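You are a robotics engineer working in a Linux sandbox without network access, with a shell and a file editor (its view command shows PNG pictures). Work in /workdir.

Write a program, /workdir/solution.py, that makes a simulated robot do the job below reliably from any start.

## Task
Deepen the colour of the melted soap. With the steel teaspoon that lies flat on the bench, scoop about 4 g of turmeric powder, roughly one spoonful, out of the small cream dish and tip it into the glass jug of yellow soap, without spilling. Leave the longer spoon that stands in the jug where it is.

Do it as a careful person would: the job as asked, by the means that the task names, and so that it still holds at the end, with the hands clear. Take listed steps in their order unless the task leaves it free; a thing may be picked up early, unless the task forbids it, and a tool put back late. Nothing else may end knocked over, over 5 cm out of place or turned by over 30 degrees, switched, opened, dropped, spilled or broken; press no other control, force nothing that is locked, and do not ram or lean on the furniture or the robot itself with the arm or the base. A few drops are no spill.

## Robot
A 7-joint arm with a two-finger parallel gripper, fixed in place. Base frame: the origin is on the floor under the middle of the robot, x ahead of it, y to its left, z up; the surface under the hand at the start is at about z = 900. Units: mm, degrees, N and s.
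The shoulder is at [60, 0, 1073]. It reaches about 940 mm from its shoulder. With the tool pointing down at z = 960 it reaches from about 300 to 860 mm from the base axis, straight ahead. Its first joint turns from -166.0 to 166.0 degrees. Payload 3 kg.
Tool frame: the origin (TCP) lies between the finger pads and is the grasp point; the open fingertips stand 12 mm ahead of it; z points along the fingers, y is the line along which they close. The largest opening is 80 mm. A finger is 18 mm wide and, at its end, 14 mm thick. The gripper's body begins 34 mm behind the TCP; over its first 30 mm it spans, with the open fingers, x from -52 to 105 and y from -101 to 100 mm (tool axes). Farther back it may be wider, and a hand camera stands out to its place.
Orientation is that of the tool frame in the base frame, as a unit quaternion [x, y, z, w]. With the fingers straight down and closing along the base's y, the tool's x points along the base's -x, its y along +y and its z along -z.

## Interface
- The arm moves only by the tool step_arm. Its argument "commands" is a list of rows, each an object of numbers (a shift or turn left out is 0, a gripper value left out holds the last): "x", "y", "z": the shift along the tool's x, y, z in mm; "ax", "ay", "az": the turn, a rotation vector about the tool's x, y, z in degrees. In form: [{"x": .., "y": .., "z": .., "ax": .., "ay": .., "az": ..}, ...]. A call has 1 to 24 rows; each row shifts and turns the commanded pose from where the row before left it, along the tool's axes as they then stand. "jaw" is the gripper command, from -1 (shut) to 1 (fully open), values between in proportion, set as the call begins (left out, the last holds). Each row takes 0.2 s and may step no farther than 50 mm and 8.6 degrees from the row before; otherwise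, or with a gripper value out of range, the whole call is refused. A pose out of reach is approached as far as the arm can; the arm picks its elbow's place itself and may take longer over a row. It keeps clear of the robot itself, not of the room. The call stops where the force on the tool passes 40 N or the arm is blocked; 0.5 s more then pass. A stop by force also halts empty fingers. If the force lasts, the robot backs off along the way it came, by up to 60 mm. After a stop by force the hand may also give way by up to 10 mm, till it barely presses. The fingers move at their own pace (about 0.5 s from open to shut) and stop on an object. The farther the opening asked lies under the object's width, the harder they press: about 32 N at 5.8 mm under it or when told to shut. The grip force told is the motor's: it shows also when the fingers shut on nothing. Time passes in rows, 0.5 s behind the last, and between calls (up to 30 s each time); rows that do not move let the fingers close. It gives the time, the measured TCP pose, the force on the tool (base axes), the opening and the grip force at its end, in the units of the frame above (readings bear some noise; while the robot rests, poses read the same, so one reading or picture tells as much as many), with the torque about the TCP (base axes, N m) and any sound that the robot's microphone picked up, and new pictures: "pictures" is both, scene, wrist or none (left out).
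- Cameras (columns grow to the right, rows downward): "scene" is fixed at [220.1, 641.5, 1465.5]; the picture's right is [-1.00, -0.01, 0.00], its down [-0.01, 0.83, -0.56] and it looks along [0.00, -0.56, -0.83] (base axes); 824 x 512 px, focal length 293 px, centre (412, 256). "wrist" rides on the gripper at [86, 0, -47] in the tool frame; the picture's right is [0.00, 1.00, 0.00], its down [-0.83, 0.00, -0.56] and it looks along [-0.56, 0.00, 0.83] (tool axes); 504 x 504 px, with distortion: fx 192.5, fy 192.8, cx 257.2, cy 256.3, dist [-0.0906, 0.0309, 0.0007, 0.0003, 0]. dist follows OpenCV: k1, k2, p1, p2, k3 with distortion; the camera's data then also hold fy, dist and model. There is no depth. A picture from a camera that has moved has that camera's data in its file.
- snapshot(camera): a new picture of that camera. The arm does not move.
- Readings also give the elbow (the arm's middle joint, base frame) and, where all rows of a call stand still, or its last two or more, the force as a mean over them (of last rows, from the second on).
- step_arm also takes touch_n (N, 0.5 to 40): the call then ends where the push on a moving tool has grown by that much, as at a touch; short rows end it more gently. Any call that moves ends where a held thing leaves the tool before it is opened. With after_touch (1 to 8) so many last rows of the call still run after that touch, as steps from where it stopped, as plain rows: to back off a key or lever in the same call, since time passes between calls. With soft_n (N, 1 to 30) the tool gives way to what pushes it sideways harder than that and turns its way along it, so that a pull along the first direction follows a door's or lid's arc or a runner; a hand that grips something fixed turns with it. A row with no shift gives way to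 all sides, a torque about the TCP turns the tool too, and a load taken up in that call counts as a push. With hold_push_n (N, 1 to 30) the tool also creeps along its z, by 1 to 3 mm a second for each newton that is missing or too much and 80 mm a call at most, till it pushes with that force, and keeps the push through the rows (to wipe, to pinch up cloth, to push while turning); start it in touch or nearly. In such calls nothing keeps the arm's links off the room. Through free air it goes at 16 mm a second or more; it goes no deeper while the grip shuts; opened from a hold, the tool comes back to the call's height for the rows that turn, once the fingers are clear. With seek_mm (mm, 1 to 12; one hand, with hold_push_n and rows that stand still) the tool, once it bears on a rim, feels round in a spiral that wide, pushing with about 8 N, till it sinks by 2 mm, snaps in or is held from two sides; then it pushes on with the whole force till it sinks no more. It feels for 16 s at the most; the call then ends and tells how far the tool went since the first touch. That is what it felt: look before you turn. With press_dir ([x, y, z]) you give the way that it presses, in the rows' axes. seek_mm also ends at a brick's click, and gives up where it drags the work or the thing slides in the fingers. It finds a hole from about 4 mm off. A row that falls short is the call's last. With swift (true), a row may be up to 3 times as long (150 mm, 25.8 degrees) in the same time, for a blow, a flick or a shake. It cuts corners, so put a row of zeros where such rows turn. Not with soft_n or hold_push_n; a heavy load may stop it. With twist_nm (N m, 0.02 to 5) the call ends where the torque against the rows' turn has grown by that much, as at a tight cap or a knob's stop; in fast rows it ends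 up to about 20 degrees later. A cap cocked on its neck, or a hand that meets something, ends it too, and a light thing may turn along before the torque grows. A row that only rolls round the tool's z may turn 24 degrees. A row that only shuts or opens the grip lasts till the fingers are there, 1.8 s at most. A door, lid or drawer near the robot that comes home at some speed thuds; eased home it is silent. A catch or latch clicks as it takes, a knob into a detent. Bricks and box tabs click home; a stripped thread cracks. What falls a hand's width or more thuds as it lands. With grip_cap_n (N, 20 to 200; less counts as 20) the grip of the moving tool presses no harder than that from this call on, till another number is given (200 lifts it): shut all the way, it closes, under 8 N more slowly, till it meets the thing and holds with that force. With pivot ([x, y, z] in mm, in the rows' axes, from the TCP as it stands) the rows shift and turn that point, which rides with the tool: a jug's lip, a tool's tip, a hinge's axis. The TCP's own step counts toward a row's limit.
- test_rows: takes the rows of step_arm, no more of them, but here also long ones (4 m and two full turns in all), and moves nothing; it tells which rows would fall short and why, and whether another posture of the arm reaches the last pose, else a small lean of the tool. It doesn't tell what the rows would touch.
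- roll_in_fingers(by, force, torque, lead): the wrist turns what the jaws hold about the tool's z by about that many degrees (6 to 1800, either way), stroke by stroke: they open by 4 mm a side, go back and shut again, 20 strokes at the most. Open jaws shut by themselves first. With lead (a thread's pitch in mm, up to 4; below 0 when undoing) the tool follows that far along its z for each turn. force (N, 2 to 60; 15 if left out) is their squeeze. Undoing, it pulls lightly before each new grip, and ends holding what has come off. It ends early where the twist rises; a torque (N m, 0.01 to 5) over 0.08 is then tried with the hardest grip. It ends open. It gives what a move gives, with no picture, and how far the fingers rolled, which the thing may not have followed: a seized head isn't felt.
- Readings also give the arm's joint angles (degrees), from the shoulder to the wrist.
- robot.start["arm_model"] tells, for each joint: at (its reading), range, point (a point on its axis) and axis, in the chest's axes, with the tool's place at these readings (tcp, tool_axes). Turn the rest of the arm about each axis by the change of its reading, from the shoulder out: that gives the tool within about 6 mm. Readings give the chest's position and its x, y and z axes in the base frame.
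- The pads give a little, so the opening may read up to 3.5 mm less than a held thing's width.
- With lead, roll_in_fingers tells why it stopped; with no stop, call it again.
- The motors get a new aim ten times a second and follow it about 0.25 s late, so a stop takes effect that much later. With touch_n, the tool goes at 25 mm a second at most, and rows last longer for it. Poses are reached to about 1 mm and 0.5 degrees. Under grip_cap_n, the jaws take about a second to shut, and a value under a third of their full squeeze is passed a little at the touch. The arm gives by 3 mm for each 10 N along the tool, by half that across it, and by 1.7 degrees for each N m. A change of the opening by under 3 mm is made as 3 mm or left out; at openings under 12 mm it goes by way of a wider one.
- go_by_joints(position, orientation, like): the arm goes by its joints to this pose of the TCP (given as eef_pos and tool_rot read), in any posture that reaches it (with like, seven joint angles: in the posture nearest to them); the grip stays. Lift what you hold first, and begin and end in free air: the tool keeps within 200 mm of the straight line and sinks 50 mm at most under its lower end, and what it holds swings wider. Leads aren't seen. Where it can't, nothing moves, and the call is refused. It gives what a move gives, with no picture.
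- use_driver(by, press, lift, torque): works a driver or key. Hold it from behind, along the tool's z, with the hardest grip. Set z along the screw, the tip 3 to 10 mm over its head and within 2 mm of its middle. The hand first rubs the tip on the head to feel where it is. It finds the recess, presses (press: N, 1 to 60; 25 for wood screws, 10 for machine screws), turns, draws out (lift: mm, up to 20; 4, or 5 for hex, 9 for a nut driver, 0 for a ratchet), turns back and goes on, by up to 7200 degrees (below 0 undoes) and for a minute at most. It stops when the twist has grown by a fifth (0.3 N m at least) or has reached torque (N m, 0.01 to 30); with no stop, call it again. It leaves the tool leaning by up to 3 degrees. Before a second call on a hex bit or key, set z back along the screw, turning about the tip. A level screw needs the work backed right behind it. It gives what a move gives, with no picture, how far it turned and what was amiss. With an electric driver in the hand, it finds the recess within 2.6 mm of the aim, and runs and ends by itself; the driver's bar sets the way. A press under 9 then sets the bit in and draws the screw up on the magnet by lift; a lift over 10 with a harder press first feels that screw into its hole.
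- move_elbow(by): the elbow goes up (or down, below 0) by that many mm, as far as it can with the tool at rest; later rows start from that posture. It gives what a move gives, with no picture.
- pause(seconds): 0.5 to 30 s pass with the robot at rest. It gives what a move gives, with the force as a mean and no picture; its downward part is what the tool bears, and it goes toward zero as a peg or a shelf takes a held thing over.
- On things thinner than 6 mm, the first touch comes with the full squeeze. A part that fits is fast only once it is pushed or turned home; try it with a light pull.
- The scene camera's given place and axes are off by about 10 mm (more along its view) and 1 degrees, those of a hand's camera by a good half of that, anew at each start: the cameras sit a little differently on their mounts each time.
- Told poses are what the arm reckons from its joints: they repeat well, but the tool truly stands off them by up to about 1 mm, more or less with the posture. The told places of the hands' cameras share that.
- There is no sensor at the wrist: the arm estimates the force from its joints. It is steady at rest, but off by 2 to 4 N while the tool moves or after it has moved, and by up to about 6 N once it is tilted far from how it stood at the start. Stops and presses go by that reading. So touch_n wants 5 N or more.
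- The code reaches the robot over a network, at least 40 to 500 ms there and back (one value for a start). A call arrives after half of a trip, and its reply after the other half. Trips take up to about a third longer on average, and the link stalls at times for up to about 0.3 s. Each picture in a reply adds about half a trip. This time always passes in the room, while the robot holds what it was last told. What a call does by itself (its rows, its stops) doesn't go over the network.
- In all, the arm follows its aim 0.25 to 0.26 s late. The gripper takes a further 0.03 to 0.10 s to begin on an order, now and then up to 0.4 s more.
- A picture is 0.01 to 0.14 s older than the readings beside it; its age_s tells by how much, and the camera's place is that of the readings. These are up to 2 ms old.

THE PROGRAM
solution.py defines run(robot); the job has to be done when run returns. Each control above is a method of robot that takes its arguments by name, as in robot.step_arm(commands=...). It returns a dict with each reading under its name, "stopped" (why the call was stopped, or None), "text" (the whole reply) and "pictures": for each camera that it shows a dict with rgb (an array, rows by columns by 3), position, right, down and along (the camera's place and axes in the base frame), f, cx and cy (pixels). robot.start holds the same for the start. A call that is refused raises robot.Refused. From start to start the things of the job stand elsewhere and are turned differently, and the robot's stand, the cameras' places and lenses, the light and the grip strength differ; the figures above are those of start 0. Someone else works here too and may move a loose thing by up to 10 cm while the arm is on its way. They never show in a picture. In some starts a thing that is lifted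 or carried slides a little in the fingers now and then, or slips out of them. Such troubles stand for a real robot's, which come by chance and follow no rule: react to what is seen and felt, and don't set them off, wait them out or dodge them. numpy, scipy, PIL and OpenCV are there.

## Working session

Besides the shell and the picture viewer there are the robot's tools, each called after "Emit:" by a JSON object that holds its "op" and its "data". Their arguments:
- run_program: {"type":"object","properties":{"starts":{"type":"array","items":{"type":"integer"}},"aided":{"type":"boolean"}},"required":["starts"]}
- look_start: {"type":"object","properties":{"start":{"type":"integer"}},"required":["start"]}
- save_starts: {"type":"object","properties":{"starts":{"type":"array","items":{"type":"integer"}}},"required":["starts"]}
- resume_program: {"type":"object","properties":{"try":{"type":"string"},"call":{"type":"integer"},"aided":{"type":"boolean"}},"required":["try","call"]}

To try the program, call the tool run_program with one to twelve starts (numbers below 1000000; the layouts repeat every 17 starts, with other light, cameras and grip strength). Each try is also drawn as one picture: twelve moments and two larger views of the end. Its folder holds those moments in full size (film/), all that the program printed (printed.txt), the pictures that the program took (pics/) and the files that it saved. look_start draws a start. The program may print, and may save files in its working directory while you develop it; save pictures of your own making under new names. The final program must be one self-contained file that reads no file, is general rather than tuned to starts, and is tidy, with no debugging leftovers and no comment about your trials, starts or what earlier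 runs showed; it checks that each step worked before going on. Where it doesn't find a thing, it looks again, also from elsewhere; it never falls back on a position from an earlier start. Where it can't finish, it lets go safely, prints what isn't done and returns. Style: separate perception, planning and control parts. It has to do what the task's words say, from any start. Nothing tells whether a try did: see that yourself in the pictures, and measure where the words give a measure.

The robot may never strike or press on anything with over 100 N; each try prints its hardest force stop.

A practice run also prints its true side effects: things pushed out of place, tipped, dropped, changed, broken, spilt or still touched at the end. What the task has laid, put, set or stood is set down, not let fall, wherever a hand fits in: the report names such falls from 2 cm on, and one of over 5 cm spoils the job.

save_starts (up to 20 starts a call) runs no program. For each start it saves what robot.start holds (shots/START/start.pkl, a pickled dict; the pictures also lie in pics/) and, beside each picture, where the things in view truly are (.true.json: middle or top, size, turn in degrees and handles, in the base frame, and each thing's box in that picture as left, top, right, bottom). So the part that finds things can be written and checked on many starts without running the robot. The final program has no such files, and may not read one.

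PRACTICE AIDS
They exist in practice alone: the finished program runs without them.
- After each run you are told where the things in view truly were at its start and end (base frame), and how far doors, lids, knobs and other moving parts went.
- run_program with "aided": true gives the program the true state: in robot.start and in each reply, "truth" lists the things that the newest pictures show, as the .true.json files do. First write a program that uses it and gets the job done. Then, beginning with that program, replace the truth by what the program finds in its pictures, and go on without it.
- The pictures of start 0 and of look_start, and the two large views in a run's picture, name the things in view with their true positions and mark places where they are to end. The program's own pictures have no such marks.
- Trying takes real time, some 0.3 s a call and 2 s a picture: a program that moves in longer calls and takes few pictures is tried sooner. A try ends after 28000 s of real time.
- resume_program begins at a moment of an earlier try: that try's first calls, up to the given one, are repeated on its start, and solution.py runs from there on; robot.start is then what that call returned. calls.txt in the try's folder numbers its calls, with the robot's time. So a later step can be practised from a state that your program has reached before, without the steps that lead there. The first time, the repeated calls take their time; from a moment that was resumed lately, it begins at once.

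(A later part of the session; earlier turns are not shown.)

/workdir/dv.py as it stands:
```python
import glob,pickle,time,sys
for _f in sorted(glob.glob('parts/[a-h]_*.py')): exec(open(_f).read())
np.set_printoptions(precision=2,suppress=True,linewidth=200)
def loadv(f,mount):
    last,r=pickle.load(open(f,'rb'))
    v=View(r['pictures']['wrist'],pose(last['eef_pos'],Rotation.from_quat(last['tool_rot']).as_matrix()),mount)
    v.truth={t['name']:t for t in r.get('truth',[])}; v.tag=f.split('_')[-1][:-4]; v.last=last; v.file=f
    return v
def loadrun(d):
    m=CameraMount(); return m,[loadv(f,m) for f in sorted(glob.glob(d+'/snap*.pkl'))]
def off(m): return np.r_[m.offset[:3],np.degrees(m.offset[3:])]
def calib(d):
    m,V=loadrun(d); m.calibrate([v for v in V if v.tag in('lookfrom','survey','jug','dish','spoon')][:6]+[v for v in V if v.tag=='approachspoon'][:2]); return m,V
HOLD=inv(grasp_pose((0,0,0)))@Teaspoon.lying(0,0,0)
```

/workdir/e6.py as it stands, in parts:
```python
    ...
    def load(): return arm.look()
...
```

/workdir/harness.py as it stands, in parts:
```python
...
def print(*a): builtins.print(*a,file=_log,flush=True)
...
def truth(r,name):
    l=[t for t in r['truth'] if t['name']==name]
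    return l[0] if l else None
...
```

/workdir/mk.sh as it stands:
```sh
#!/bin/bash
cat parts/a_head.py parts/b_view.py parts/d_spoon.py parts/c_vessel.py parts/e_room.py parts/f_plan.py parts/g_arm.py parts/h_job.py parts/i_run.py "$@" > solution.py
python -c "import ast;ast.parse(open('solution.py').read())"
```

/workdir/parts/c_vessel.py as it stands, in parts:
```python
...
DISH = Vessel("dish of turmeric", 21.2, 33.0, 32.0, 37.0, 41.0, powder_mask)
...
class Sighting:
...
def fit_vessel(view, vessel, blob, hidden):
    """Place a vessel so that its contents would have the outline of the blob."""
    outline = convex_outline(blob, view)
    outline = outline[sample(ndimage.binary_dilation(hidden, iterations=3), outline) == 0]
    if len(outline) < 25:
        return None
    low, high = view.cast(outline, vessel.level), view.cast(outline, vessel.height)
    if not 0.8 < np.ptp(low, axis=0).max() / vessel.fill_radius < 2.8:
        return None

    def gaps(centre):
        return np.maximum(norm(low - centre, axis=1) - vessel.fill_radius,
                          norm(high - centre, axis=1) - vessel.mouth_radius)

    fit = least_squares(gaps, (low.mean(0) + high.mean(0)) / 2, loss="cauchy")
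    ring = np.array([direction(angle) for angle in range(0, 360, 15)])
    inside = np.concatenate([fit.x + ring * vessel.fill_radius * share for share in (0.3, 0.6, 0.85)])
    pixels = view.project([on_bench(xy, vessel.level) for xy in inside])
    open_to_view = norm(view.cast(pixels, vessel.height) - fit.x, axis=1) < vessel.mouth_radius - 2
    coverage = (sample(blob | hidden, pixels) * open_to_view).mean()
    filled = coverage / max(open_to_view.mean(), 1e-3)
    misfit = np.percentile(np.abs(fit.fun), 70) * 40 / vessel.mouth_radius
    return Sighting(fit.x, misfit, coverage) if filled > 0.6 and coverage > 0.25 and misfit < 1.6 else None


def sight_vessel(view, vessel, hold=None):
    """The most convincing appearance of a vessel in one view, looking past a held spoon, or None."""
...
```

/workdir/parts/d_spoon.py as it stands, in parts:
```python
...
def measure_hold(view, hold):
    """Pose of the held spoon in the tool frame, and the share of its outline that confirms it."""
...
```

Emit:
{"op": "run_program", "data": {"starts": [204,209,212,213,214,215,218,219], "aided": true}}

```text
start 204: the program ran to its end; ended at 168 s after 111 calls; force stops 0; side effects: teaspoon is still touched; picture: runs/027_start204/film.png
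truly, at the start (base frame, mm): teaspoon middle [92.0, 574.0, 907.0], turned -75.0 degrees; small dish middle [373.0, 630.0, 916.0], turned 153.0 degrees; glass measuring jug middle [558.0, 390.0, 954.0], turned 151.0 degrees; kitchen scale tare button middle [208.0, 604.0, 919.0], slid to -0.0 (shut 0.0, open 2.0)
truly, at the end (base frame, mm): teaspoon middle [341.0, 440.0, 1132.0], turned -25.0 degrees; small dish middle [373.0, 630.0, 916.0], turned 153.0 degrees; glass measuring jug middle [558.0, 390.0, 954.0], turned 151.0 degrees; kitchen scale tare button middle [208.0, 604.0, 919.0], slid to -0.0 (shut 0.0, open 2.0); stirring spoon middle [567.0, 425.0, 965.0], turned -147.0 degrees; kitchen scale middle [230.0, 704.0, 909.0], turned -45.0 degrees; lemongrass oil bottle middle [645.0, 450.0, 939.0], turned -35.0 degrees; melting jug middle [516.0, 771.0, 972.0], turned -15.0 degrees; cube of soap base middle [365.0, 828.0, 916.0], turned -45.0 degrees; wooden spatula middle [675.0, 576.0, 906.0], turned -43.0 degrees
truly, parts that move: kitchen scale tare button slides from 0 (shut) to 2 (open) mm: -0 at the start, -0 to -0 on the way, -0 at the end; spray button slides from 0 (shut) to 6 (open) mm: -0 at the start, -0 to -0 on the way, -0 at the end; microwave time dial turns from 0 (shut) to 330 (open) degrees: 0 at the start, 0 to 0 on the way, 0 at the end; microwave start button slides from 0 (shut) to 2 (open) mm: -0 at the start, -0 to -0 on the way, -0 at the end; microwave stop button slides from 0 (shut) to 2 (open) mm: -0 at the start, -0 to -0 on the way, -0 at the end; microwave door turns from 0 (shut) to 100 (open) degrees: 0 at the start, 0 to 0 on the way, 0 at the end
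the dish does not stay in its place

start 209: the program ran to its end; ended at 94 s after 92 calls; force stops 0; side effects: spilled 4 ml or g; teaspoon is still touched; something was spilt; picture: runs/027_start209/film.png
truly, at the start (base frame, mm): teaspoon middle [124.0, 517.0, 907.0], turned -132.0 degrees; small dish middle [365.0, 711.0, 916.0], turned -154.0 degrees; glass measuring jug middle [558.0, 532.0, 954.0], turned 151.0 degrees
truly, at the end (base frame, mm): teaspoon middle [321.0, 725.0, 1046.0], turned -18.0 degrees; small dish middle [365.0, 711.0, 916.0], turned -154.0 degrees; glass measuring jug middle [558.0, 532.0, 954.0], turned 151.0 degrees; kitchen scale middle [230.0, 845.0, 909.0], turned -45.0 degrees; cube of soap base middle [365.0, 969.0, 916.0], turned -45.0 degrees; melting jug middle [516.0, 912.0, 972.0], turned -15.0 degrees; cube of soap base middle [342.0, 990.0, 916.0], turned -39.0 degrees; cube of soap base middle [388.0, 991.0, 916.0], turned -51.0 degrees; cube of soap base middle [319.0, 1015.0, 916.0], turned -47.0 degrees; cube of soap base middle [365.0, 1015.0, 916.0], turned -42.0 degrees; stirring spoon middle [567.0, 566.0, 965.0], turned -147.0 degrees; soap base tub middle [354.0, 1025.0, 925.0], turned -45.0 degrees; cube of soap base middle [410.0, 1014.0, 916.0], turned -38.0 degrees; cube of soap base middle [298.0, 1036.0, 916.0], turned -37.0 degrees; cube of soap base middle [343.0, 1037.0, 916.0], turned -38.0 degrees; cube of soap base middle [388.0, 1037.0, 916.0], turned -38.0 degrees
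truly, parts that move: kitchen scale tare button slides from 0 (shut) to 2 (open) mm: -0 at the start, -0 to -0 on the way, -0 at the end; microwave time dial turns from 0 (shut) to 330 (open) degrees: 0 at the start, 0 to 0 on the way, 0 at the end; microwave start button slides from 0 (shut) to 2 (open) mm: -0 at the start, -0 to -0 on the way, -0 at the end
the arm cannot work there

start 212: the program ran to its end; ended at 121 s after 64 calls; force stops 0; side effects: none; picture: runs/027_start212/film.png
truly, at the start (base frame, mm): teaspoon middle [338.0, 352.0, 907.0], turned -149.0 degrees; small dish middle [599.0, 216.0, 916.0], turned 22.0 degrees; glass measuring jug middle [671.0, -69.0, 954.0], turned 106.0 degrees; kitchen scale tare button middle [574.0, 330.0, 919.0], slid to -0.0 (shut 0.0, open 2.0); stirring spoon middle [701.0, -51.0, 965.0], turned 168.0 degrees
truly, at the end (base frame, mm): teaspoon middle [556.0, 185.0, 932.0], turned 37.0 degrees; small dish middle [599.0, 216.0, 916.0], turned 22.0 degrees; glass measuring jug middle [671.0, -69.0, 954.0], turned 106.0 degrees
truly, parts that move: kitchen scale tare button slides from 0 (shut) to 2 (open) mm: -0 at the start, -0 to -0 on the way, -0 at the end; microwave time dial turns from 0 (shut) to 330 (open) degrees: 0 at the start, 0 to 0 on the way, 0 at the end; microwave start button slides from 0 (shut) to 2 (open) mm: -0 at the start, -0 to -0 on the way, -0 at the end; microwave stop button slides from 0 (shut) to 2 (open) mm: -0 at the start, -0 to -0 on the way, -0 at the end; spray button slides from 0 (shut) to 6 (open) mm: -0 at the start, -0 to -0 on the way, -0 at the end; microwave door turns from 0 (shut) to 100 (open) degrees: 0 at the start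, 0 to 0 on the way, 0 at the end
I could not find the teaspoon again

start 213: the program ran to its end; ended at 132 s after 118 calls; force stops 0; side effects: spilled 4 ml or g; teaspoon is still touched; something was spilt; picture: runs/027_start213/film.png
truly, at the start (base frame, mm): teaspoon middle [57.0, 576.0, 907.0], turned -132.0 degrees; small dish middle [406.0, 329.0, 916.0], turned -85.0 degrees; glass measuring jug middle [558.0, 461.0, 954.0], turned 152.0 degrees; kitchen scale tare button middle [208.0, 675.0, 919.0], slid to -0.0 (shut 0.0, open 2.0); stirring spoon middle [567.0, 496.0, 965.0], turned -147.0 degrees
truly, at the end (base frame, mm): teaspoon middle [360.0, 331.0, 1045.0], turned -2.0 degrees; small dish middle [406.0, 329.0, 916.0], turned -85.0 degrees; glass measuring jug middle [558.0, 461.0, 954.0], turned 152.0 degrees; stirring spoon middle [567.0, 496.0, 965.0], turned -147.0 degrees; lemongrass oil bottle middle [645.0, 521.0, 939.0], turned -35.0 degrees; kitchen scale tare button middle [208.0, 675.0, 919.0], slid to -0.0 (shut 0.0, open 2.0)
truly, parts that move: kitchen scale tare button slides from 0 (shut) to 2 (open) mm: -0 at the start, -0 to -0 on the way, -0 at the end; spray button slides from 0 (shut) to 6 (open) mm: -0 at the start, -0 to -0 on the way, -0 at the end; microwave start button slides from 0 (shut) to 2 (open) mm: -0 at the start, -0 to -0 on the way, -0 at the end; microwave stop button slides from 0 (shut) to 2 (open) mm: -0 at the start, -0 to -0 on the way, -0 at the end
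the arm cannot work there

start 214: the program ran to its end; ended at 91 s after 92 calls; force stops 0; side effects: spilled 4 ml or g; teaspoon is still touched; something was spilt; picture: runs/027_start214/film.png
truly, at the start (base frame, mm): teaspoon middle [-10.0, 581.0, 907.0], turned -40.0 degrees; small dish middle [234.0, 535.0, 916.0], turned -156.0 degrees; glass measuring jug middle [487.0, 461.0, 954.0], turned 152.0 degrees; stirring spoon middle [496.0, 496.0, 965.0], turned -147.0 degrees; lemongrass oil bottle middle [574.0, 521.0, 939.0], turned -35.0 degrees; soap mould middle [622.0, 234.0, 914.0], turned -45.0 degrees; kitchen scale tare button middle [137.0, 675.0, 919.0], slid to -0.0 (shut 0.0, open 2.0); black bottle cap middle [640.0, 502.0, 908.0], turned -45.0 degrees
truly, at the end (base frame, mm): teaspoon middle [189.0, 538.0, 1047.0], turned -3.0 degrees; small dish middle [234.0, 535.0, 916.0], turned -156.0 degrees; glass measuring jug middle [487.0, 461.0, 954.0], turned 152.0 degrees; kitchen scale tare button middle [137.0, 675.0, 919.0], slid to -0.0 (shut 0.0, open 2.0); kitchen scale middle [159.0, 774.0, 909.0], turned -45.0 degrees; stirring spoon middle [496.0, 496.0, 965.0], turned -147.0 degrees; lemongrass oil bottle middle [574.0, 521.0, 939.0], turned -35.0 degrees
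truly, parts that move: kitchen scale tare button slides from 0 (shut) to 2 (open) mm: -0 at the start, -0 to -0 on the way, -0 at the end; spray button slides from 0 (shut) to 6 (open) mm: -0 at the start, -0 to -0 on the way, -0 at the end; on key of the thermometer slides from 0 (shut) to 2 (open) mm: -0 at the start, -0 to -0 on the way, -0 at the end; microwave time dial turns from 0 (shut) to 330 (open) degrees: 0 at the start, 0 to 0 on the way, 0 at the end; microwave start button slides from 0 (shut) to 2 (open) mm: -0 at the start, -0 to -0 on the way, -0 at the end; microwave stop button slides from 0 (shut) to 2 (open) mm: -0 at the start, -0 to -0 on the way, -0 at the end
the arm cannot work there

start 215: the program ran to its end; ended at 527 s after 400 calls; force stops 0; side effects: spilled 3 ml or g; teaspoon is still touched; something was spilt; picture: runs/027_start215/film.png
truly, at the start (base frame, mm): teaspoon middle [172.0, 556.0, 907.0], turned 177.0 degrees; small dish middle [175.0, 376.0, 916.0], turned 77.0 degrees; glass measuring jug middle [558.0, 461.0, 954.0], turned 152.0 degrees; stirring spoon middle [567.0, 496.0, 965.0], turned -147.0 degrees; soap mould middle [693.0, 234.0, 914.0], turned -45.0 degrees; lemongrass oil bottle middle [645.0, 521.0, 939.0], turned -35.0 degrees
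truly, at the end (base frame, mm): teaspoon middle [130.0, 386.0, 1046.0], turned -13.0 degrees; small dish middle [175.0, 376.0, 916.0], turned 77.0 degrees; glass measuring jug middle [558.0, 461.0, 954.0], turned 152.0 degrees; kitchen scale tare button middle [208.0, 675.0, 919.0], slid to -0.0 (shut 0.0, open 2.0); kitchen scale middle [230.0, 774.0, 909.0], turned -45.0 degrees
truly, parts that move: spray button slides from 0 (shut) to 6 (open) mm: -0 at the start, -0 to -0 on the way, -0 at the end; kitchen scale tare button slides from 0 (shut) to 2 (open) mm: -0 at the start, -0 to -0 on the way, -0 at the end; microwave time dial turns from 0 (shut) to 330 (open) degrees: 0 at the start, 0 to 0 on the way, 0 at the end; microwave start button slides from 0 (shut) to 2 (open) mm: -0 at the start, -0 to -0 on the way, -0 at the end; microwave stop button slides from 0 (shut) to 2 (open) mm: -0 at the start, -0 to -0 on the way, -0 at the end
the arm cannot work there

start 218: the program crashed; ended at 55 s after 47 calls; force stops 0; side effects: none; picture: runs/027_start218/film.png
truly, at the start (base frame, mm): teaspoon middle [52.0, 692.0, 907.0], turned -78.0 degrees; small dish middle [329.0, 709.0, 916.0], turned 79.0 degrees; glass measuring jug middle [558.0, 532.0, 954.0], turned 151.0 degrees
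truly, at the end (base frame, mm): teaspoon middle [108.0, 614.0, 907.0], turned -105.0 degrees; small dish middle [329.0, 709.0, 916.0], turned 79.0 degrees; glass measuring jug middle [558.0, 532.0, 954.0], turned 151.0 degrees; kitchen scale tare button middle [208.0, 745.0, 919.0], slid to -0.0 (shut 0.0, open 2.0); kitchen scale middle [230.0, 845.0, 909.0], turned -45.0 degrees; microwave start button middle [86.0, 1005.0, 946.0], slid to -0.0 (shut 0.0, open 2.0); microwave time dial middle [64.0, 1014.0, 1046.0], turned to 0.0 degrees (shut 0.0, open 330.0); microwave stop button middle [55.0, 1036.0, 946.0], slid to -0.0 (shut 0.0, open 2.0); cube of soap base middle [365.0, 969.0, 916.0], turned -45.0 degrees; cube of soap base middle [342.0, 990.0, 916.0], turned -39.0 degrees; cube of soap base middle [319.0, 1015.0, 916.0], turned -47.0 degrees; cube of soap base middle [298.0, 1036.0, 916.0], turned -37.0 degrees; cube of soap base middle [388.0, 991.0, 916.0], turned -51.0 degrees; cube of soap base middle [365.0, 1015.0, 916.0], turned -42.0 degrees; soap base tub middle [354.0, 1025.0, 925.0], turned -45.0 degrees
truly, parts that move: kitchen scale tare button slides from 0 (shut) to 2 (open) mm: -0 at the start, -0 to -0 on the way, -0 at the end; microwave time dial turns from 0 (shut) to 330 (open) degrees: 0 at the start, 0 to 0 on the way, 0 at the end; microwave start button slides from 0 (shut) to 2 (open) mm: -0 at the start, -0 to -0 on the way, -0 at the end; microwave stop button slides from 0 (shut) to 2 (open) mm: -0 at the start, -0 to -0 on the way, -0 at the end
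Traceback (most recent call last):
  File "solution.py", line 1347, in run
    heading = job.hover_over_dish()
  File "solution.py", line 1136, in hover_over_dish
    raise BadHold
<run_path>.BadHold

During handling of the above exception, another exception occurred:

Traceback (most recent call last):
  File "solution.py", line 1356, in run
    except BadHold: job.lay_down(False); job.spoon_is_home()
                    ~~~~~~~~~~~~^^^^^^^
  File "solution.py", line 1292, in _g
    try: r = f(*a, **k)
             ~^^^^^^^^^
  File "solution.py", line 1195, in lay_down
    if self.travel(raised(rest, 30), [rest, grasp_pose(self.place)]):
       ~~~~~~~~~~~^^^^^^^^^^^^^^^^^^^^^^^^^^^^^^^^^^^^^^^^^^^^^^^^^^
  File "solution.py", line 995, in travel
    if self.reach(poses[:-1] if stay_up else poses, *paces):
       ~~~~~~~~~~^^^^^^^^^^^^^^^^^^^^^^^^^^^^^^^^^^^^^^^^^^
  File "solution.py", line 977, in reach
    arrived = self.arm.follow(poses, *paces, **options)
  File "solution.py", line 922, in follow
    if not self.step(rows, **options):
           ~~~~~~~~~^^^^^^^^^^^^^^^^^
  File "solution.py", line 1284, in _stepd
    try: return _step(self, poses, **o)
                ~~~~~^^^^^^^^^^^^^^^^^^
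  File "solution.py", line 906, in step
    raise Dropped
<run_path>.Dropped

start 219: the program ran to its end; ended at 118 s after 91 calls; force stops 0; side effects: teaspoon is still touched; picture: runs/027_start219/film.png
truly, at the start (base frame, mm): teaspoon middle [275.0, 482.0, 907.0], turned 34.0 degrees; small dish middle [384.0, 315.0, 916.0], turned -23.0 degrees; glass measuring jug middle [523.0, 426.0, 954.0], turned 151.0 degrees; soap mould middle [658.0, 198.0, 914.0], turned -45.0 degrees; stirring spoon middle [531.0, 460.0, 965.0], turned -147.0 degrees; soap mould middle [746.0, 110.0, 914.0], turned -45.0 degrees; soap mould middle [728.0, 269.0, 914.0], turned -45.0 degrees
truly, at the end (base frame, mm): teaspoon middle [391.0, 394.0, 1193.0], turned -130.0 degrees; small dish middle [384.0, 315.0, 916.0], turned -23.0 degrees; glass measuring jug middle [523.0, 426.0, 954.0], turned 151.0 degrees; stirring spoon middle [531.0, 460.0, 965.0], turned -147.0 degrees; lemongrass oil bottle middle [609.0, 485.0, 939.0], turned -35.0 degrees; black bottle cap middle [675.0, 466.0, 908.0], turned -45.0 degrees; wooden spatula middle [640.0, 612.0, 906.0], turned -43.0 degrees; kitchen scale tare button middle [173.0, 639.0, 919.0], slid to -0.0 (shut 0.0, open 2.0); spray button middle [806.0, 417.0, 1035.0], slid to -0.0 (shut 0.0, open 6.0); soap mould middle [658.0, 198.0, 914.0], turned -45.0 degrees
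truly, parts that move: spray button slides from 0 (shut) to 6 (open) mm: -0 at the start, -0 to -0 on the way, -0 at the end; kitchen scale tare button slides from 0 (shut) to 2 (open) mm: -0 at the start, -0 to -0 on the way, -0 at the end; microwave time dial turns from 0 (shut) to 330 (open) degrees: 0 at the start, 0 to 0 on the way, 0 at the end; microwave start button slides from 0 (shut) to 2 (open) mm: -0 at the start, -0 to -0 on the way, -0 at the end
the dish does not stay in its place
```

```bash
cd /workdir && python rep.py 027 | cut -c1-900; for s in 204 219; do echo == $s; grep 'sight\|hoveroverdish\|search\|^survey' runs/027_start$s/log.txt | cut -c1-130; done
```

```text
204(L0) agr0.92 st42 search A+15 touch err [-0.2 0.5 4. ] level_ A+-2 g6.6 tw85 [-1.4 0.2 0.5] [-0.2 -0.5 -1.1] q0.97 p0.87 tw85 [-1.4 -0.2 1.5] [-0.3 -1.3 -1. ] q0.97 search tw85 [-1.1 -0.4 0.6] [-0.2 -0.9 -1.4] q0.97 search tw85 [-1.3 0. 0.5] [-0.2 -1. -1.7] q0.98 search tw85 [-1.5 0.2 0.8] [-0.1 -1.4 -1.3] q0.97 search tw85 [-1.6 -0.1 1.3] [-0.1 -1.8 -0.9] q0.98 search
209(L5) agr0.90 st45 A+-2 g6.2 tw275 [-1.2 -0.8 0.6] [-0.3 -0.4 -1.9] q0.98 p0.90 tw275 [-1.1 -1.2 0.8] [-0.4 -0.6 -2. ] q0.94 p0.96 tw275 [-1. -1.3 0.5] [-0.4 -0.5 -2.4] q0.94 p0.94 x*40 go_to_work RAISED GiveUp('the arm cannot work there')
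212(L8) agr0.96 st357 A+-1 g6.2 tw375 [-1.7 0.2 0.2] [-0.4 -0.2 -3.1] q0.97 SLIP x search RAISED GiveUp('I could not find the teaspoon again') spoon_is_home RAISED GiveUp('I could not find the teaspoon again')
213(L9) agr0.92 st45 A+-2 g6.3 tw315 [-1.7 -0.2 -0.2] [-0.2 0.1 -1.6] q0.96 p0.94 tw315 [-1.8 -0.6 -0.3] [-0.4 0. -1.1] q0.97 p0.98 tw315 [-1.5 0.1 -0.1] [-0.2 -0.2 -1.9] q0.92 search tw315 [-2. -0.8 -0.2] [-0.4 -0.2 -0.6] q0.91 search tw315 [-1.5 -0.9 -0. ] [-0.4 -0.3 -0.3] q0.91 p0.97 x*40 go_to_work RAISED GiveUp('the arm cannot work there')
214(L10) agr0.97 st45 A+-3 g6.5 tw285 [1.1 -0.7 1.1] [-0.3 -0.8 -0.5] q0.94 p0.87 tw285 [1.1 -0. 0.9] [-0.2 -0.8 -1. ] q0.96 p0.95 tw285 [-0.6 0. -1.8] [-0.2 -1.7 -0.2] q0.97 p0.79 x*40 go_to_work RAISED GiveUp('the arm cannot work there')
215(L11) agr0.98 st42 A+-16 level_ A+-2 g6.5 tw275 [-0.6 -1.7 1.2] [-0.2 -0.8 -2. ] q0.88 p0.86 tw275 [-1. -1.6 -8.1] [-0.1 4.8 -0. ] q0.90 p0.85 tw275 [-4.5 -1.3 -13.4] [0.1 8.1 -0.3] q0.93 search tw275 [-5.6 -1.3 -15.9] [0.2 9.7 2. ] q0.97 search tw275 [-7.5 -0.9 -21.3] [0.7 13.2 6.1] q0.94 search tw275 [-10. -1.1 -27.8] [0.4 14.6 4. ] q0.93 [-18. 0.8 -40. ] [0.1 23.6 -0.3] q0.90 lay search spoon_ A+-2 g6.5 tw275 [-0.4 -1.8 -5.4] [0.1 3.2 0.5] q0.88 search tw275 [-1.3 -1.4 -9.6] [0.1 5.7 -0.6] q0.90 search tw275 [-11.1 -1.6 -33.7] [-0.1 22.4 -0.3] q0.94 [-21.1 0.8 -44.6] [-0.2 31.1 0.1] q0.98 lay search spoon_ A+-2 g6.5 tw275 [0.2 -2.2 -0.1] [-0.4 -0. -3. ] q0.87 search tw275 [-0.4 -1.6 -5.7] [-0.1 3.3 0.2] q0.91 search tw275 [-3. -0.8 -16.3] [0.5 9.7 5. ] q0.90 search tw275 [-4.9 -0.6 -20.2] [0.6 12.1 5.1] q0.97 [-9.8 1.7 -29.4] [0.4 18.5 2.4] q0.91 lay search spoon_ A+-2 g6.5 tw275 [
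218(L14) agr0.97 st36 A+-2 g6.4 SLIP search spoon_ x*8 A+-2 g6.4 tw95 [-8.3 -0.9 31. ] [-0.6 -20.2 -1.9] q0.97 SLIP
219(L15) agr0.93 st45 A+-2 g6.7 tw305 [1. -1. -0.5] [0.2 0.2 -2.8] q0.92 p0.78 tw315 [1.3 -1.6 0. ] [-0.4 -0.2 -2.1] q0.98 search tw305 [1.3 -1.7 -0.5] [-0.2 0. -1.4] q0.93 search tw305 [0.9 -1.8 -0.1] [-0.2 -0.3 -1.6] q0.94 search tw305 [1.4 -2.1 -1.3] [-0.2 0.2 -1. ] q0.93 search tw305 [1.4 -1.7 -0.5] [-0.1 -0.4 -1.3] q0.94 search
== 204
survey spoon [ 91.8 575.5 285.   -1.2] dish [374.3 631.3] jug [542.4 398.3] stir 42 mount [ 2.1 -4.3 -1.2  0.1  0.1 -0.8] 0.92
  look 6 search ('teasp', [48.0, 626.0, 907.0], -74.0, 18) ('small', [373.0, 630.0, 916.0], 153.0, 0)
search [ 48.3 627.1 286.1  17.2]
  look 11 hoveroverdish ('teasp', [421.0, 601.0, 970.0], 148.0, 1) ('small', [373.0, 630.0, 916.0], 153.0, 0)
sight [373.7 630. ]
  look 14 hoveroverdish ('teasp', [419.0, 602.0, 972.0], 148.0, 2) ('small', [373.0, 630.0, 916.0], 153.0, 0)
  look 15 sight ('teasp', [419.0, 602.0, 1041.0], 148.0, 2) ('small', [373.0, 630.0, 916.0], 153.0, 0)
  look 16 search ('teasp', [419.0, 602.0, 1110.0], 148.0, 2) ('small', [373.0, 630.0, 916.0], 153.0, 0)
search [373.7 631.8]
sight [373.7 631.8]
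  look 18 hoveroverdish ('teasp', [419.0, 603.0, 971.0], 149.0, 2) ('small', [373.0, 630.0, 916.0], 153.0, 0)
  look 19 sight ('teasp', [419.0, 603.0, 1041.0], 148.0, 2) ('small', [373.0, 630.0, 916.0], 153.0, 0)
  look 20 search ('teasp', [419.0, 603.0, 1110.0], 148.0, 2) ('small', [373.0, 630.0, 916.0], 153.0, 0)
search [373.8 632. ]
sight [373.8 632. ]
  look 22 hoveroverdish ('teasp', [419.0, 605.0, 972.0], 149.0, 2) ('small', [373.0, 630.0, 916.0], 153.0, 0)
  look 23 sight ('teasp', [419.0, 604.0, 1042.0], 149.0, 2) ('small', [373.0, 630.0, 916.0], 153.0, 0)
  look 24 search ('teasp', [419.0, 604.0, 1111.0], 149.0, 2) ('small', [373.0, 630.0, 916.0], 153.0, 0)
search [373.6 631.9]
sight [373.6 631.9]
  look 26 hoveroverdish ('teasp', [419.0, 604.0, 971.0], 148.0, 3) ('small', [373.0, 630.0, 916.0], 153.0, 0)
  look 27 sight ('teasp', [419.0, 604.0, 1041.0], 149.0, 3) ('small', [373.0, 630.0, 916.0], 153.0, 0)
  look 28 search ('teasp', [419.0, 604.0, 1111.0], 149.0, 3) ('small', [373.0, 630.0, 916.0], 153.0, 0)
search [373.1 631.3]
sight [373.1 631.3]
  look 30 hoveroverdish ('teasp', [418.0, 604.0, 972.0], 149.0, 3) ('small', [373.0, 630.0, 916.0], 153.0, 0)
  look 31 sight ('teasp', [418.0, 604.0, 1042.0], 149.0, 3) ('small', [373.0, 630.0, 916.0], 153.0, 0)
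  look 32 search ('teasp', [418.0, 603.0, 1111.0], 149.0, 3) ('small', [373.0, 630.0, 916.0], 153.0, 0)
search [373.7 632.5]
sight [373.7 632.5]
== 219
survey spoon [274.1 480.2  34.3   5. ] dish [382.4 313.6] jug [504.3 433.2] stir 45 mount [-1.  -1.7  3.2 -0.5  0.4 -0.6] 0.93
  look 6 hoveroverdish ('teasp', [331.0, 323.0, 972.0], -11.0, 0) ('small', [384.0, 315.0, 916.0], -23.0, 0)
sight [383.9 314.2]
  look 9 hoveroverdish ('teasp', [330.0, 316.0, 972.0], -1.0, 3) ('small', [384.0, 315.0, 916.0], -23.0, 0)
  look 10 sight ('teasp', [331.0, 317.0, 1042.0], -1.0, 3) ('small', [384.0, 315.0, 916.0], -23.0, 0)
  look 11 search ('teasp', [330.0, 317.0, 1112.0], -1.0, 3) ('small', [384.0, 315.0, 916.0], -23.0, 0)
search [385.1 314.3]
sight [385.1 314.3]
  look 14 hoveroverdish ('teasp', [332.0, 326.0, 973.0], -11.0, 3) ('small', [384.0, 315.0, 916.0], -23.0, 0)
  look 15 sight ('teasp', [332.0, 325.0, 1042.0], -11.0, 3) ('small', [384.0, 315.0, 916.0], -23.0, 0)
  look 16 search ('teasp', [333.0, 326.0, 1112.0], -11.0, 3) ('small', [384.0, 315.0, 916.0], -23.0, 0)
search [384.8 314.5]
sight [384.8 314.5]
  look 19 hoveroverdish ('teasp', [331.0, 326.0, 972.0], -11.0, 2) ('small', [384.0, 315.0, 916.0], -23.0, 0)
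  look 20 sight ('teasp', [331.0, 326.0, 1043.0], -11.0, 2) ('small', [384.0, 315.0, 916.0], -23.0, 0)
  look 21 search ('teasp', [332.0, 326.0, 1112.0], -11.0, 2) ('small', [384.0, 315.0, 916.0], -23.0, 0)
search [384.7 314.5]
sight [384.7 314.5]
  look 24 hoveroverdish ('teasp', [332.0, 325.0, 972.0], -11.0, 2) ('small', [384.0, 315.0, 916.0], -23.0, 0)
  look 25 sight ('teasp', [332.0, 325.0, 1042.0], -11.0, 2) ('small', [384.0, 315.0, 916.0], -23.0, 0)
  look 26 search ('teasp', [332.0, 325.0, 1112.0], -11.0, 2) ('small', [384.0, 315.0, 916.0], -23.0, 0)
search [385.2 314.3]
sight [385.2 314.3]
  look 28 hoveroverdish ('teasp', [332.0, 326.0, 972.0], -11.0, 2) ('small', [384.0, 315.0, 916.0], -23.0, 0)
  look 29 sight ('teasp', [332.0, 326.0, 1042.0], -11.0, 2) ('small', [384.0, 315.0, 916.0], -23.0, 0)
  look 30 search ('teasp', [332.0, 327.0, 1112.0], -11.0, 2) ('small', [384.0, 315.0, 916.0], -23.0, 0)
search [386. 315.]
sight [386. 315.]
```

```bash
cd /workdir && cat > t26.py <<'E'
import sys,glob,pickle,cv2,numpy as np
ims=[]
for a in sys.argv[2:]:
    d,n=a.split(':'); f=glob.glob(f'runs/{d}/snap{int(n):02d}_*.pkl')[0]
    im=pickle.load(open(f,'rb'))[1]['pictures']['wrist']['rgb'][:400,52:452,::-1].copy(); cv2.putText(im,a[4:]+f.split('_')[-1][:-4],(2,16),0,.55,(0,0,255),2); ims.append(im)
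k=int(sys.argv[1])
while len(ims)%k: ims.append(ims[0]*0)
cv2.imwrite('v/a.png',np.vstack([np.hstack(ims[i:i+k]) for i in range(0,len(ims),k)]))
E
grep 'look' runs/027_start212/log.txt | sed -n 7,10p | cut -c1-120; sed -n '/measure_hold/,/RAISED/p' runs/027_start212/log.txt | cut -c1-150 | head; python t26.py 3 027_start204:11 027_start204:14 027_start204:15 027_start219:9 027_start212:8 025_start216:9
```

```text
  look 6 hoveroverdish ('teasp', [554.0, 182.0, 971.0], 36.0, 1) ('small', [599.0, 216.0, 916.0], 22.0, 0)
  look 7 run ('teasp', [550.0, 181.0, 992.0], 37.0, 56) ('small', [599.0, 216.0, 916.0], 22.0, 0)
  look 8 search ('teasp', [556.0, 185.0, 932.0], 37.0, 16) ('small', [599.0, 216.0, 916.0], 22.0, 0)
  look 9 lookfrom ('teasp', [556.0, 185.0, 932.0], 37.0, 16) ('small', [599.0, 216.0, 916.0], 22.0, 0)
measure_hold tip [-1.7  0.2  0.2] ypr [-0.4 -0.2 -3.1] q0.97
sight [598.5 216.6]
   step t48.1 n9 [ 545.9  175.9 1016. ] err [-0.   0.4  0.3] o 6.2 F [-1.5, 1.6, 1.5] in [20.4 -0.6 12.9]  
  look 7 run ('teasp', [550.0, 181.0, 992.0], 37.0, 56) ('small', [599.0, 216.0, 916.0], 22.0, 0)
follow_slide same
   SHORT t54.6 n24 [545.7 175.7 942. ] err [3.6 2.6 6. ] o 0.0 F [-3.0, 0.7, 1.6]  stopped in row 17: the held thing left the tool; the commanded pose
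   step t57.3 n9 [ 549.3  178.3 1120. ] err [-0.4 -0.6 -0.2] o 0.0 F [-3.1, 1.4, 0.6]   
  look 8 search ('teasp', [556.0, 185.0, 932.0], 37.0, 16) ('small', [599.0, 216.0, 916.0], 22.0, 0)
   step t62.4 n15 [ 565.7  159.7 1159.8] err [ 0.5 -0.3 -0.5] o 0.0 F [-0.7, 1.0, 1.2]   
   step t66.3 n15 [ 581.6  139.8 1200. ] err [-0.2 -0.7 -0.1] o 0.0 F [-1.1, 2.3, 1.2]   
```

View /workdir/v/a.png

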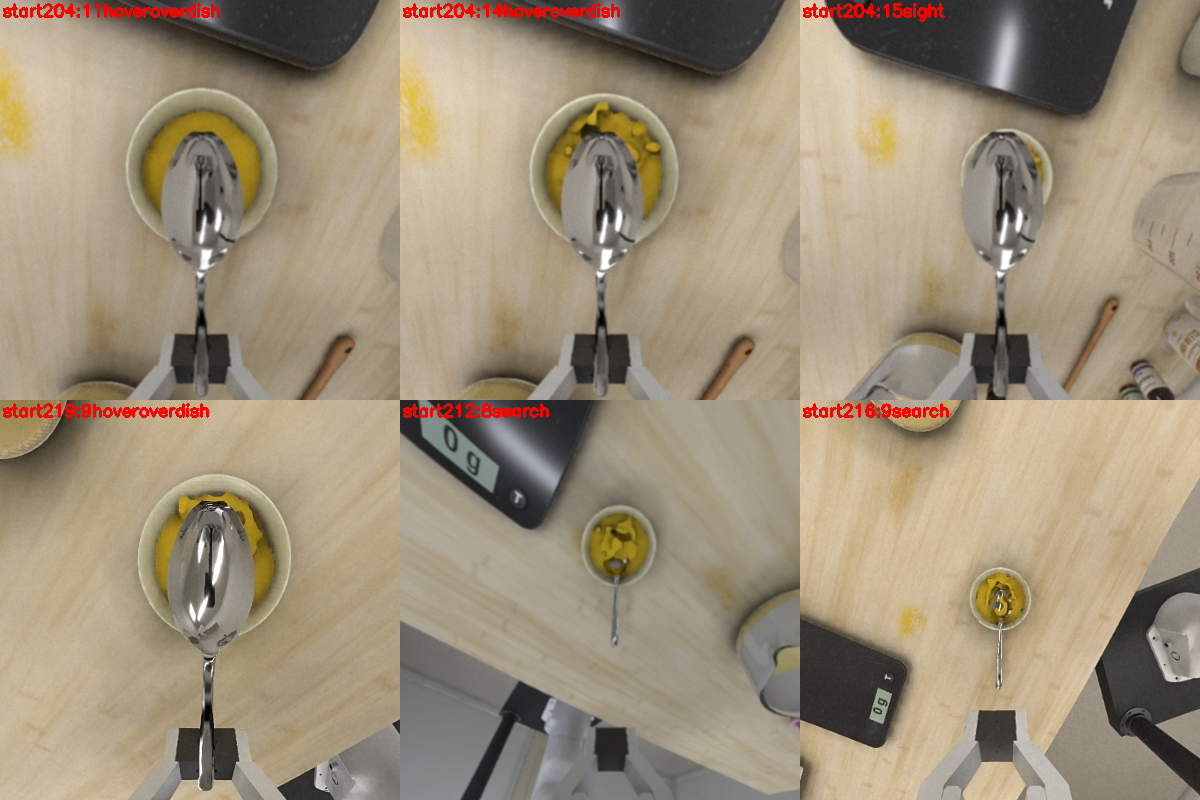

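```bash
cd /workdir && cat > t27.py <<'E'
exec(open('dv.py').read())
src=open('parts/c_vessel.py').read()
exec(src.replace("    return Sighting(fit.x, misfit, coverage) if filled > 0.6 and coverage > 0.25 and misfit < 1.6 else None","    return Sighting(fit.x, misfit, coverage) if filled > 0.6 and coverage > 0.25 else None"))
for d in ['027_start204','027_start219','027_start213','027_start215','027_start214','027_start209']:
    m,V=calib('runs/'+d); out=[]
    for v in [v for v in V if v.tag=='hoveroverdish'][:6]:
        h,q=measure_hold(v,HOLD); s=sight_vessel(v,DISH,h)
        out.append('None' if s is None else f"{s.centre-v.truth['small dish']['centre'][:2]} m{s.misfit:.1f} c{s.coverage:.2f}")
    print(d,*out,sep=' | ')
E
python t27.py
```

```text
027_start204 | [ 0.67 -0.05] m1.2 c1.00 | [-1.35  2.78] m2.0 c1.00 | [-1.39  2.53] m2.0 c1.00 | [-1.36  2.2 ] m2.1 c1.00 | [-1.23  2.39] m2.0 c1.00 | [-1.22  2.46] m2.2 c1.00
027_start219 | [-0.06 -0.82] m1.0 c1.00 | [ 1.82 -1.46] m1.8 c1.00 | [ 0.98 -1.72] m2.0 c1.00 | [ 1.04 -1.48] m2.3 c1.00 | [ 0.66 -1.62] m1.9 c1.00 | [ 0.97 -1.48] m2.4 c1.00
027_start213 | [0.26 0.57] m0.7 c1.00 | [3.57 0.09] m1.6 c1.00 | [1.46 1.39] m1.7 c1.00 | [2.34 0.33] m1.8 c1.00 | [2.56 0.14] m1.7 c1.00
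027_start215 | [ 5.99 -2.27] m2.0 c1.00 | [ 2.99 -1.89] m2.0 c1.00 | [ 0.7  -1.06] m0.5 c1.00 | [ 2.03 -1.21] m1.7 c1.00 | [ 2.71 -1.91] m1.5 c1.00 | [ 2.97 -2.13] m1.9 c1.00
027_start214 | [1.43 0.05] m0.8 c1.00 | [2.76 0.5 ] m1.5 c1.00 | [4.64 0.31] m1.5 c1.00
027_start209 | [ 0.52 -1.1 ] m0.9 c1.00 | [ 1.44 -1.95] m1.4 c1.00 | [ 0.07 -2.11] m0.7 c1.00
```

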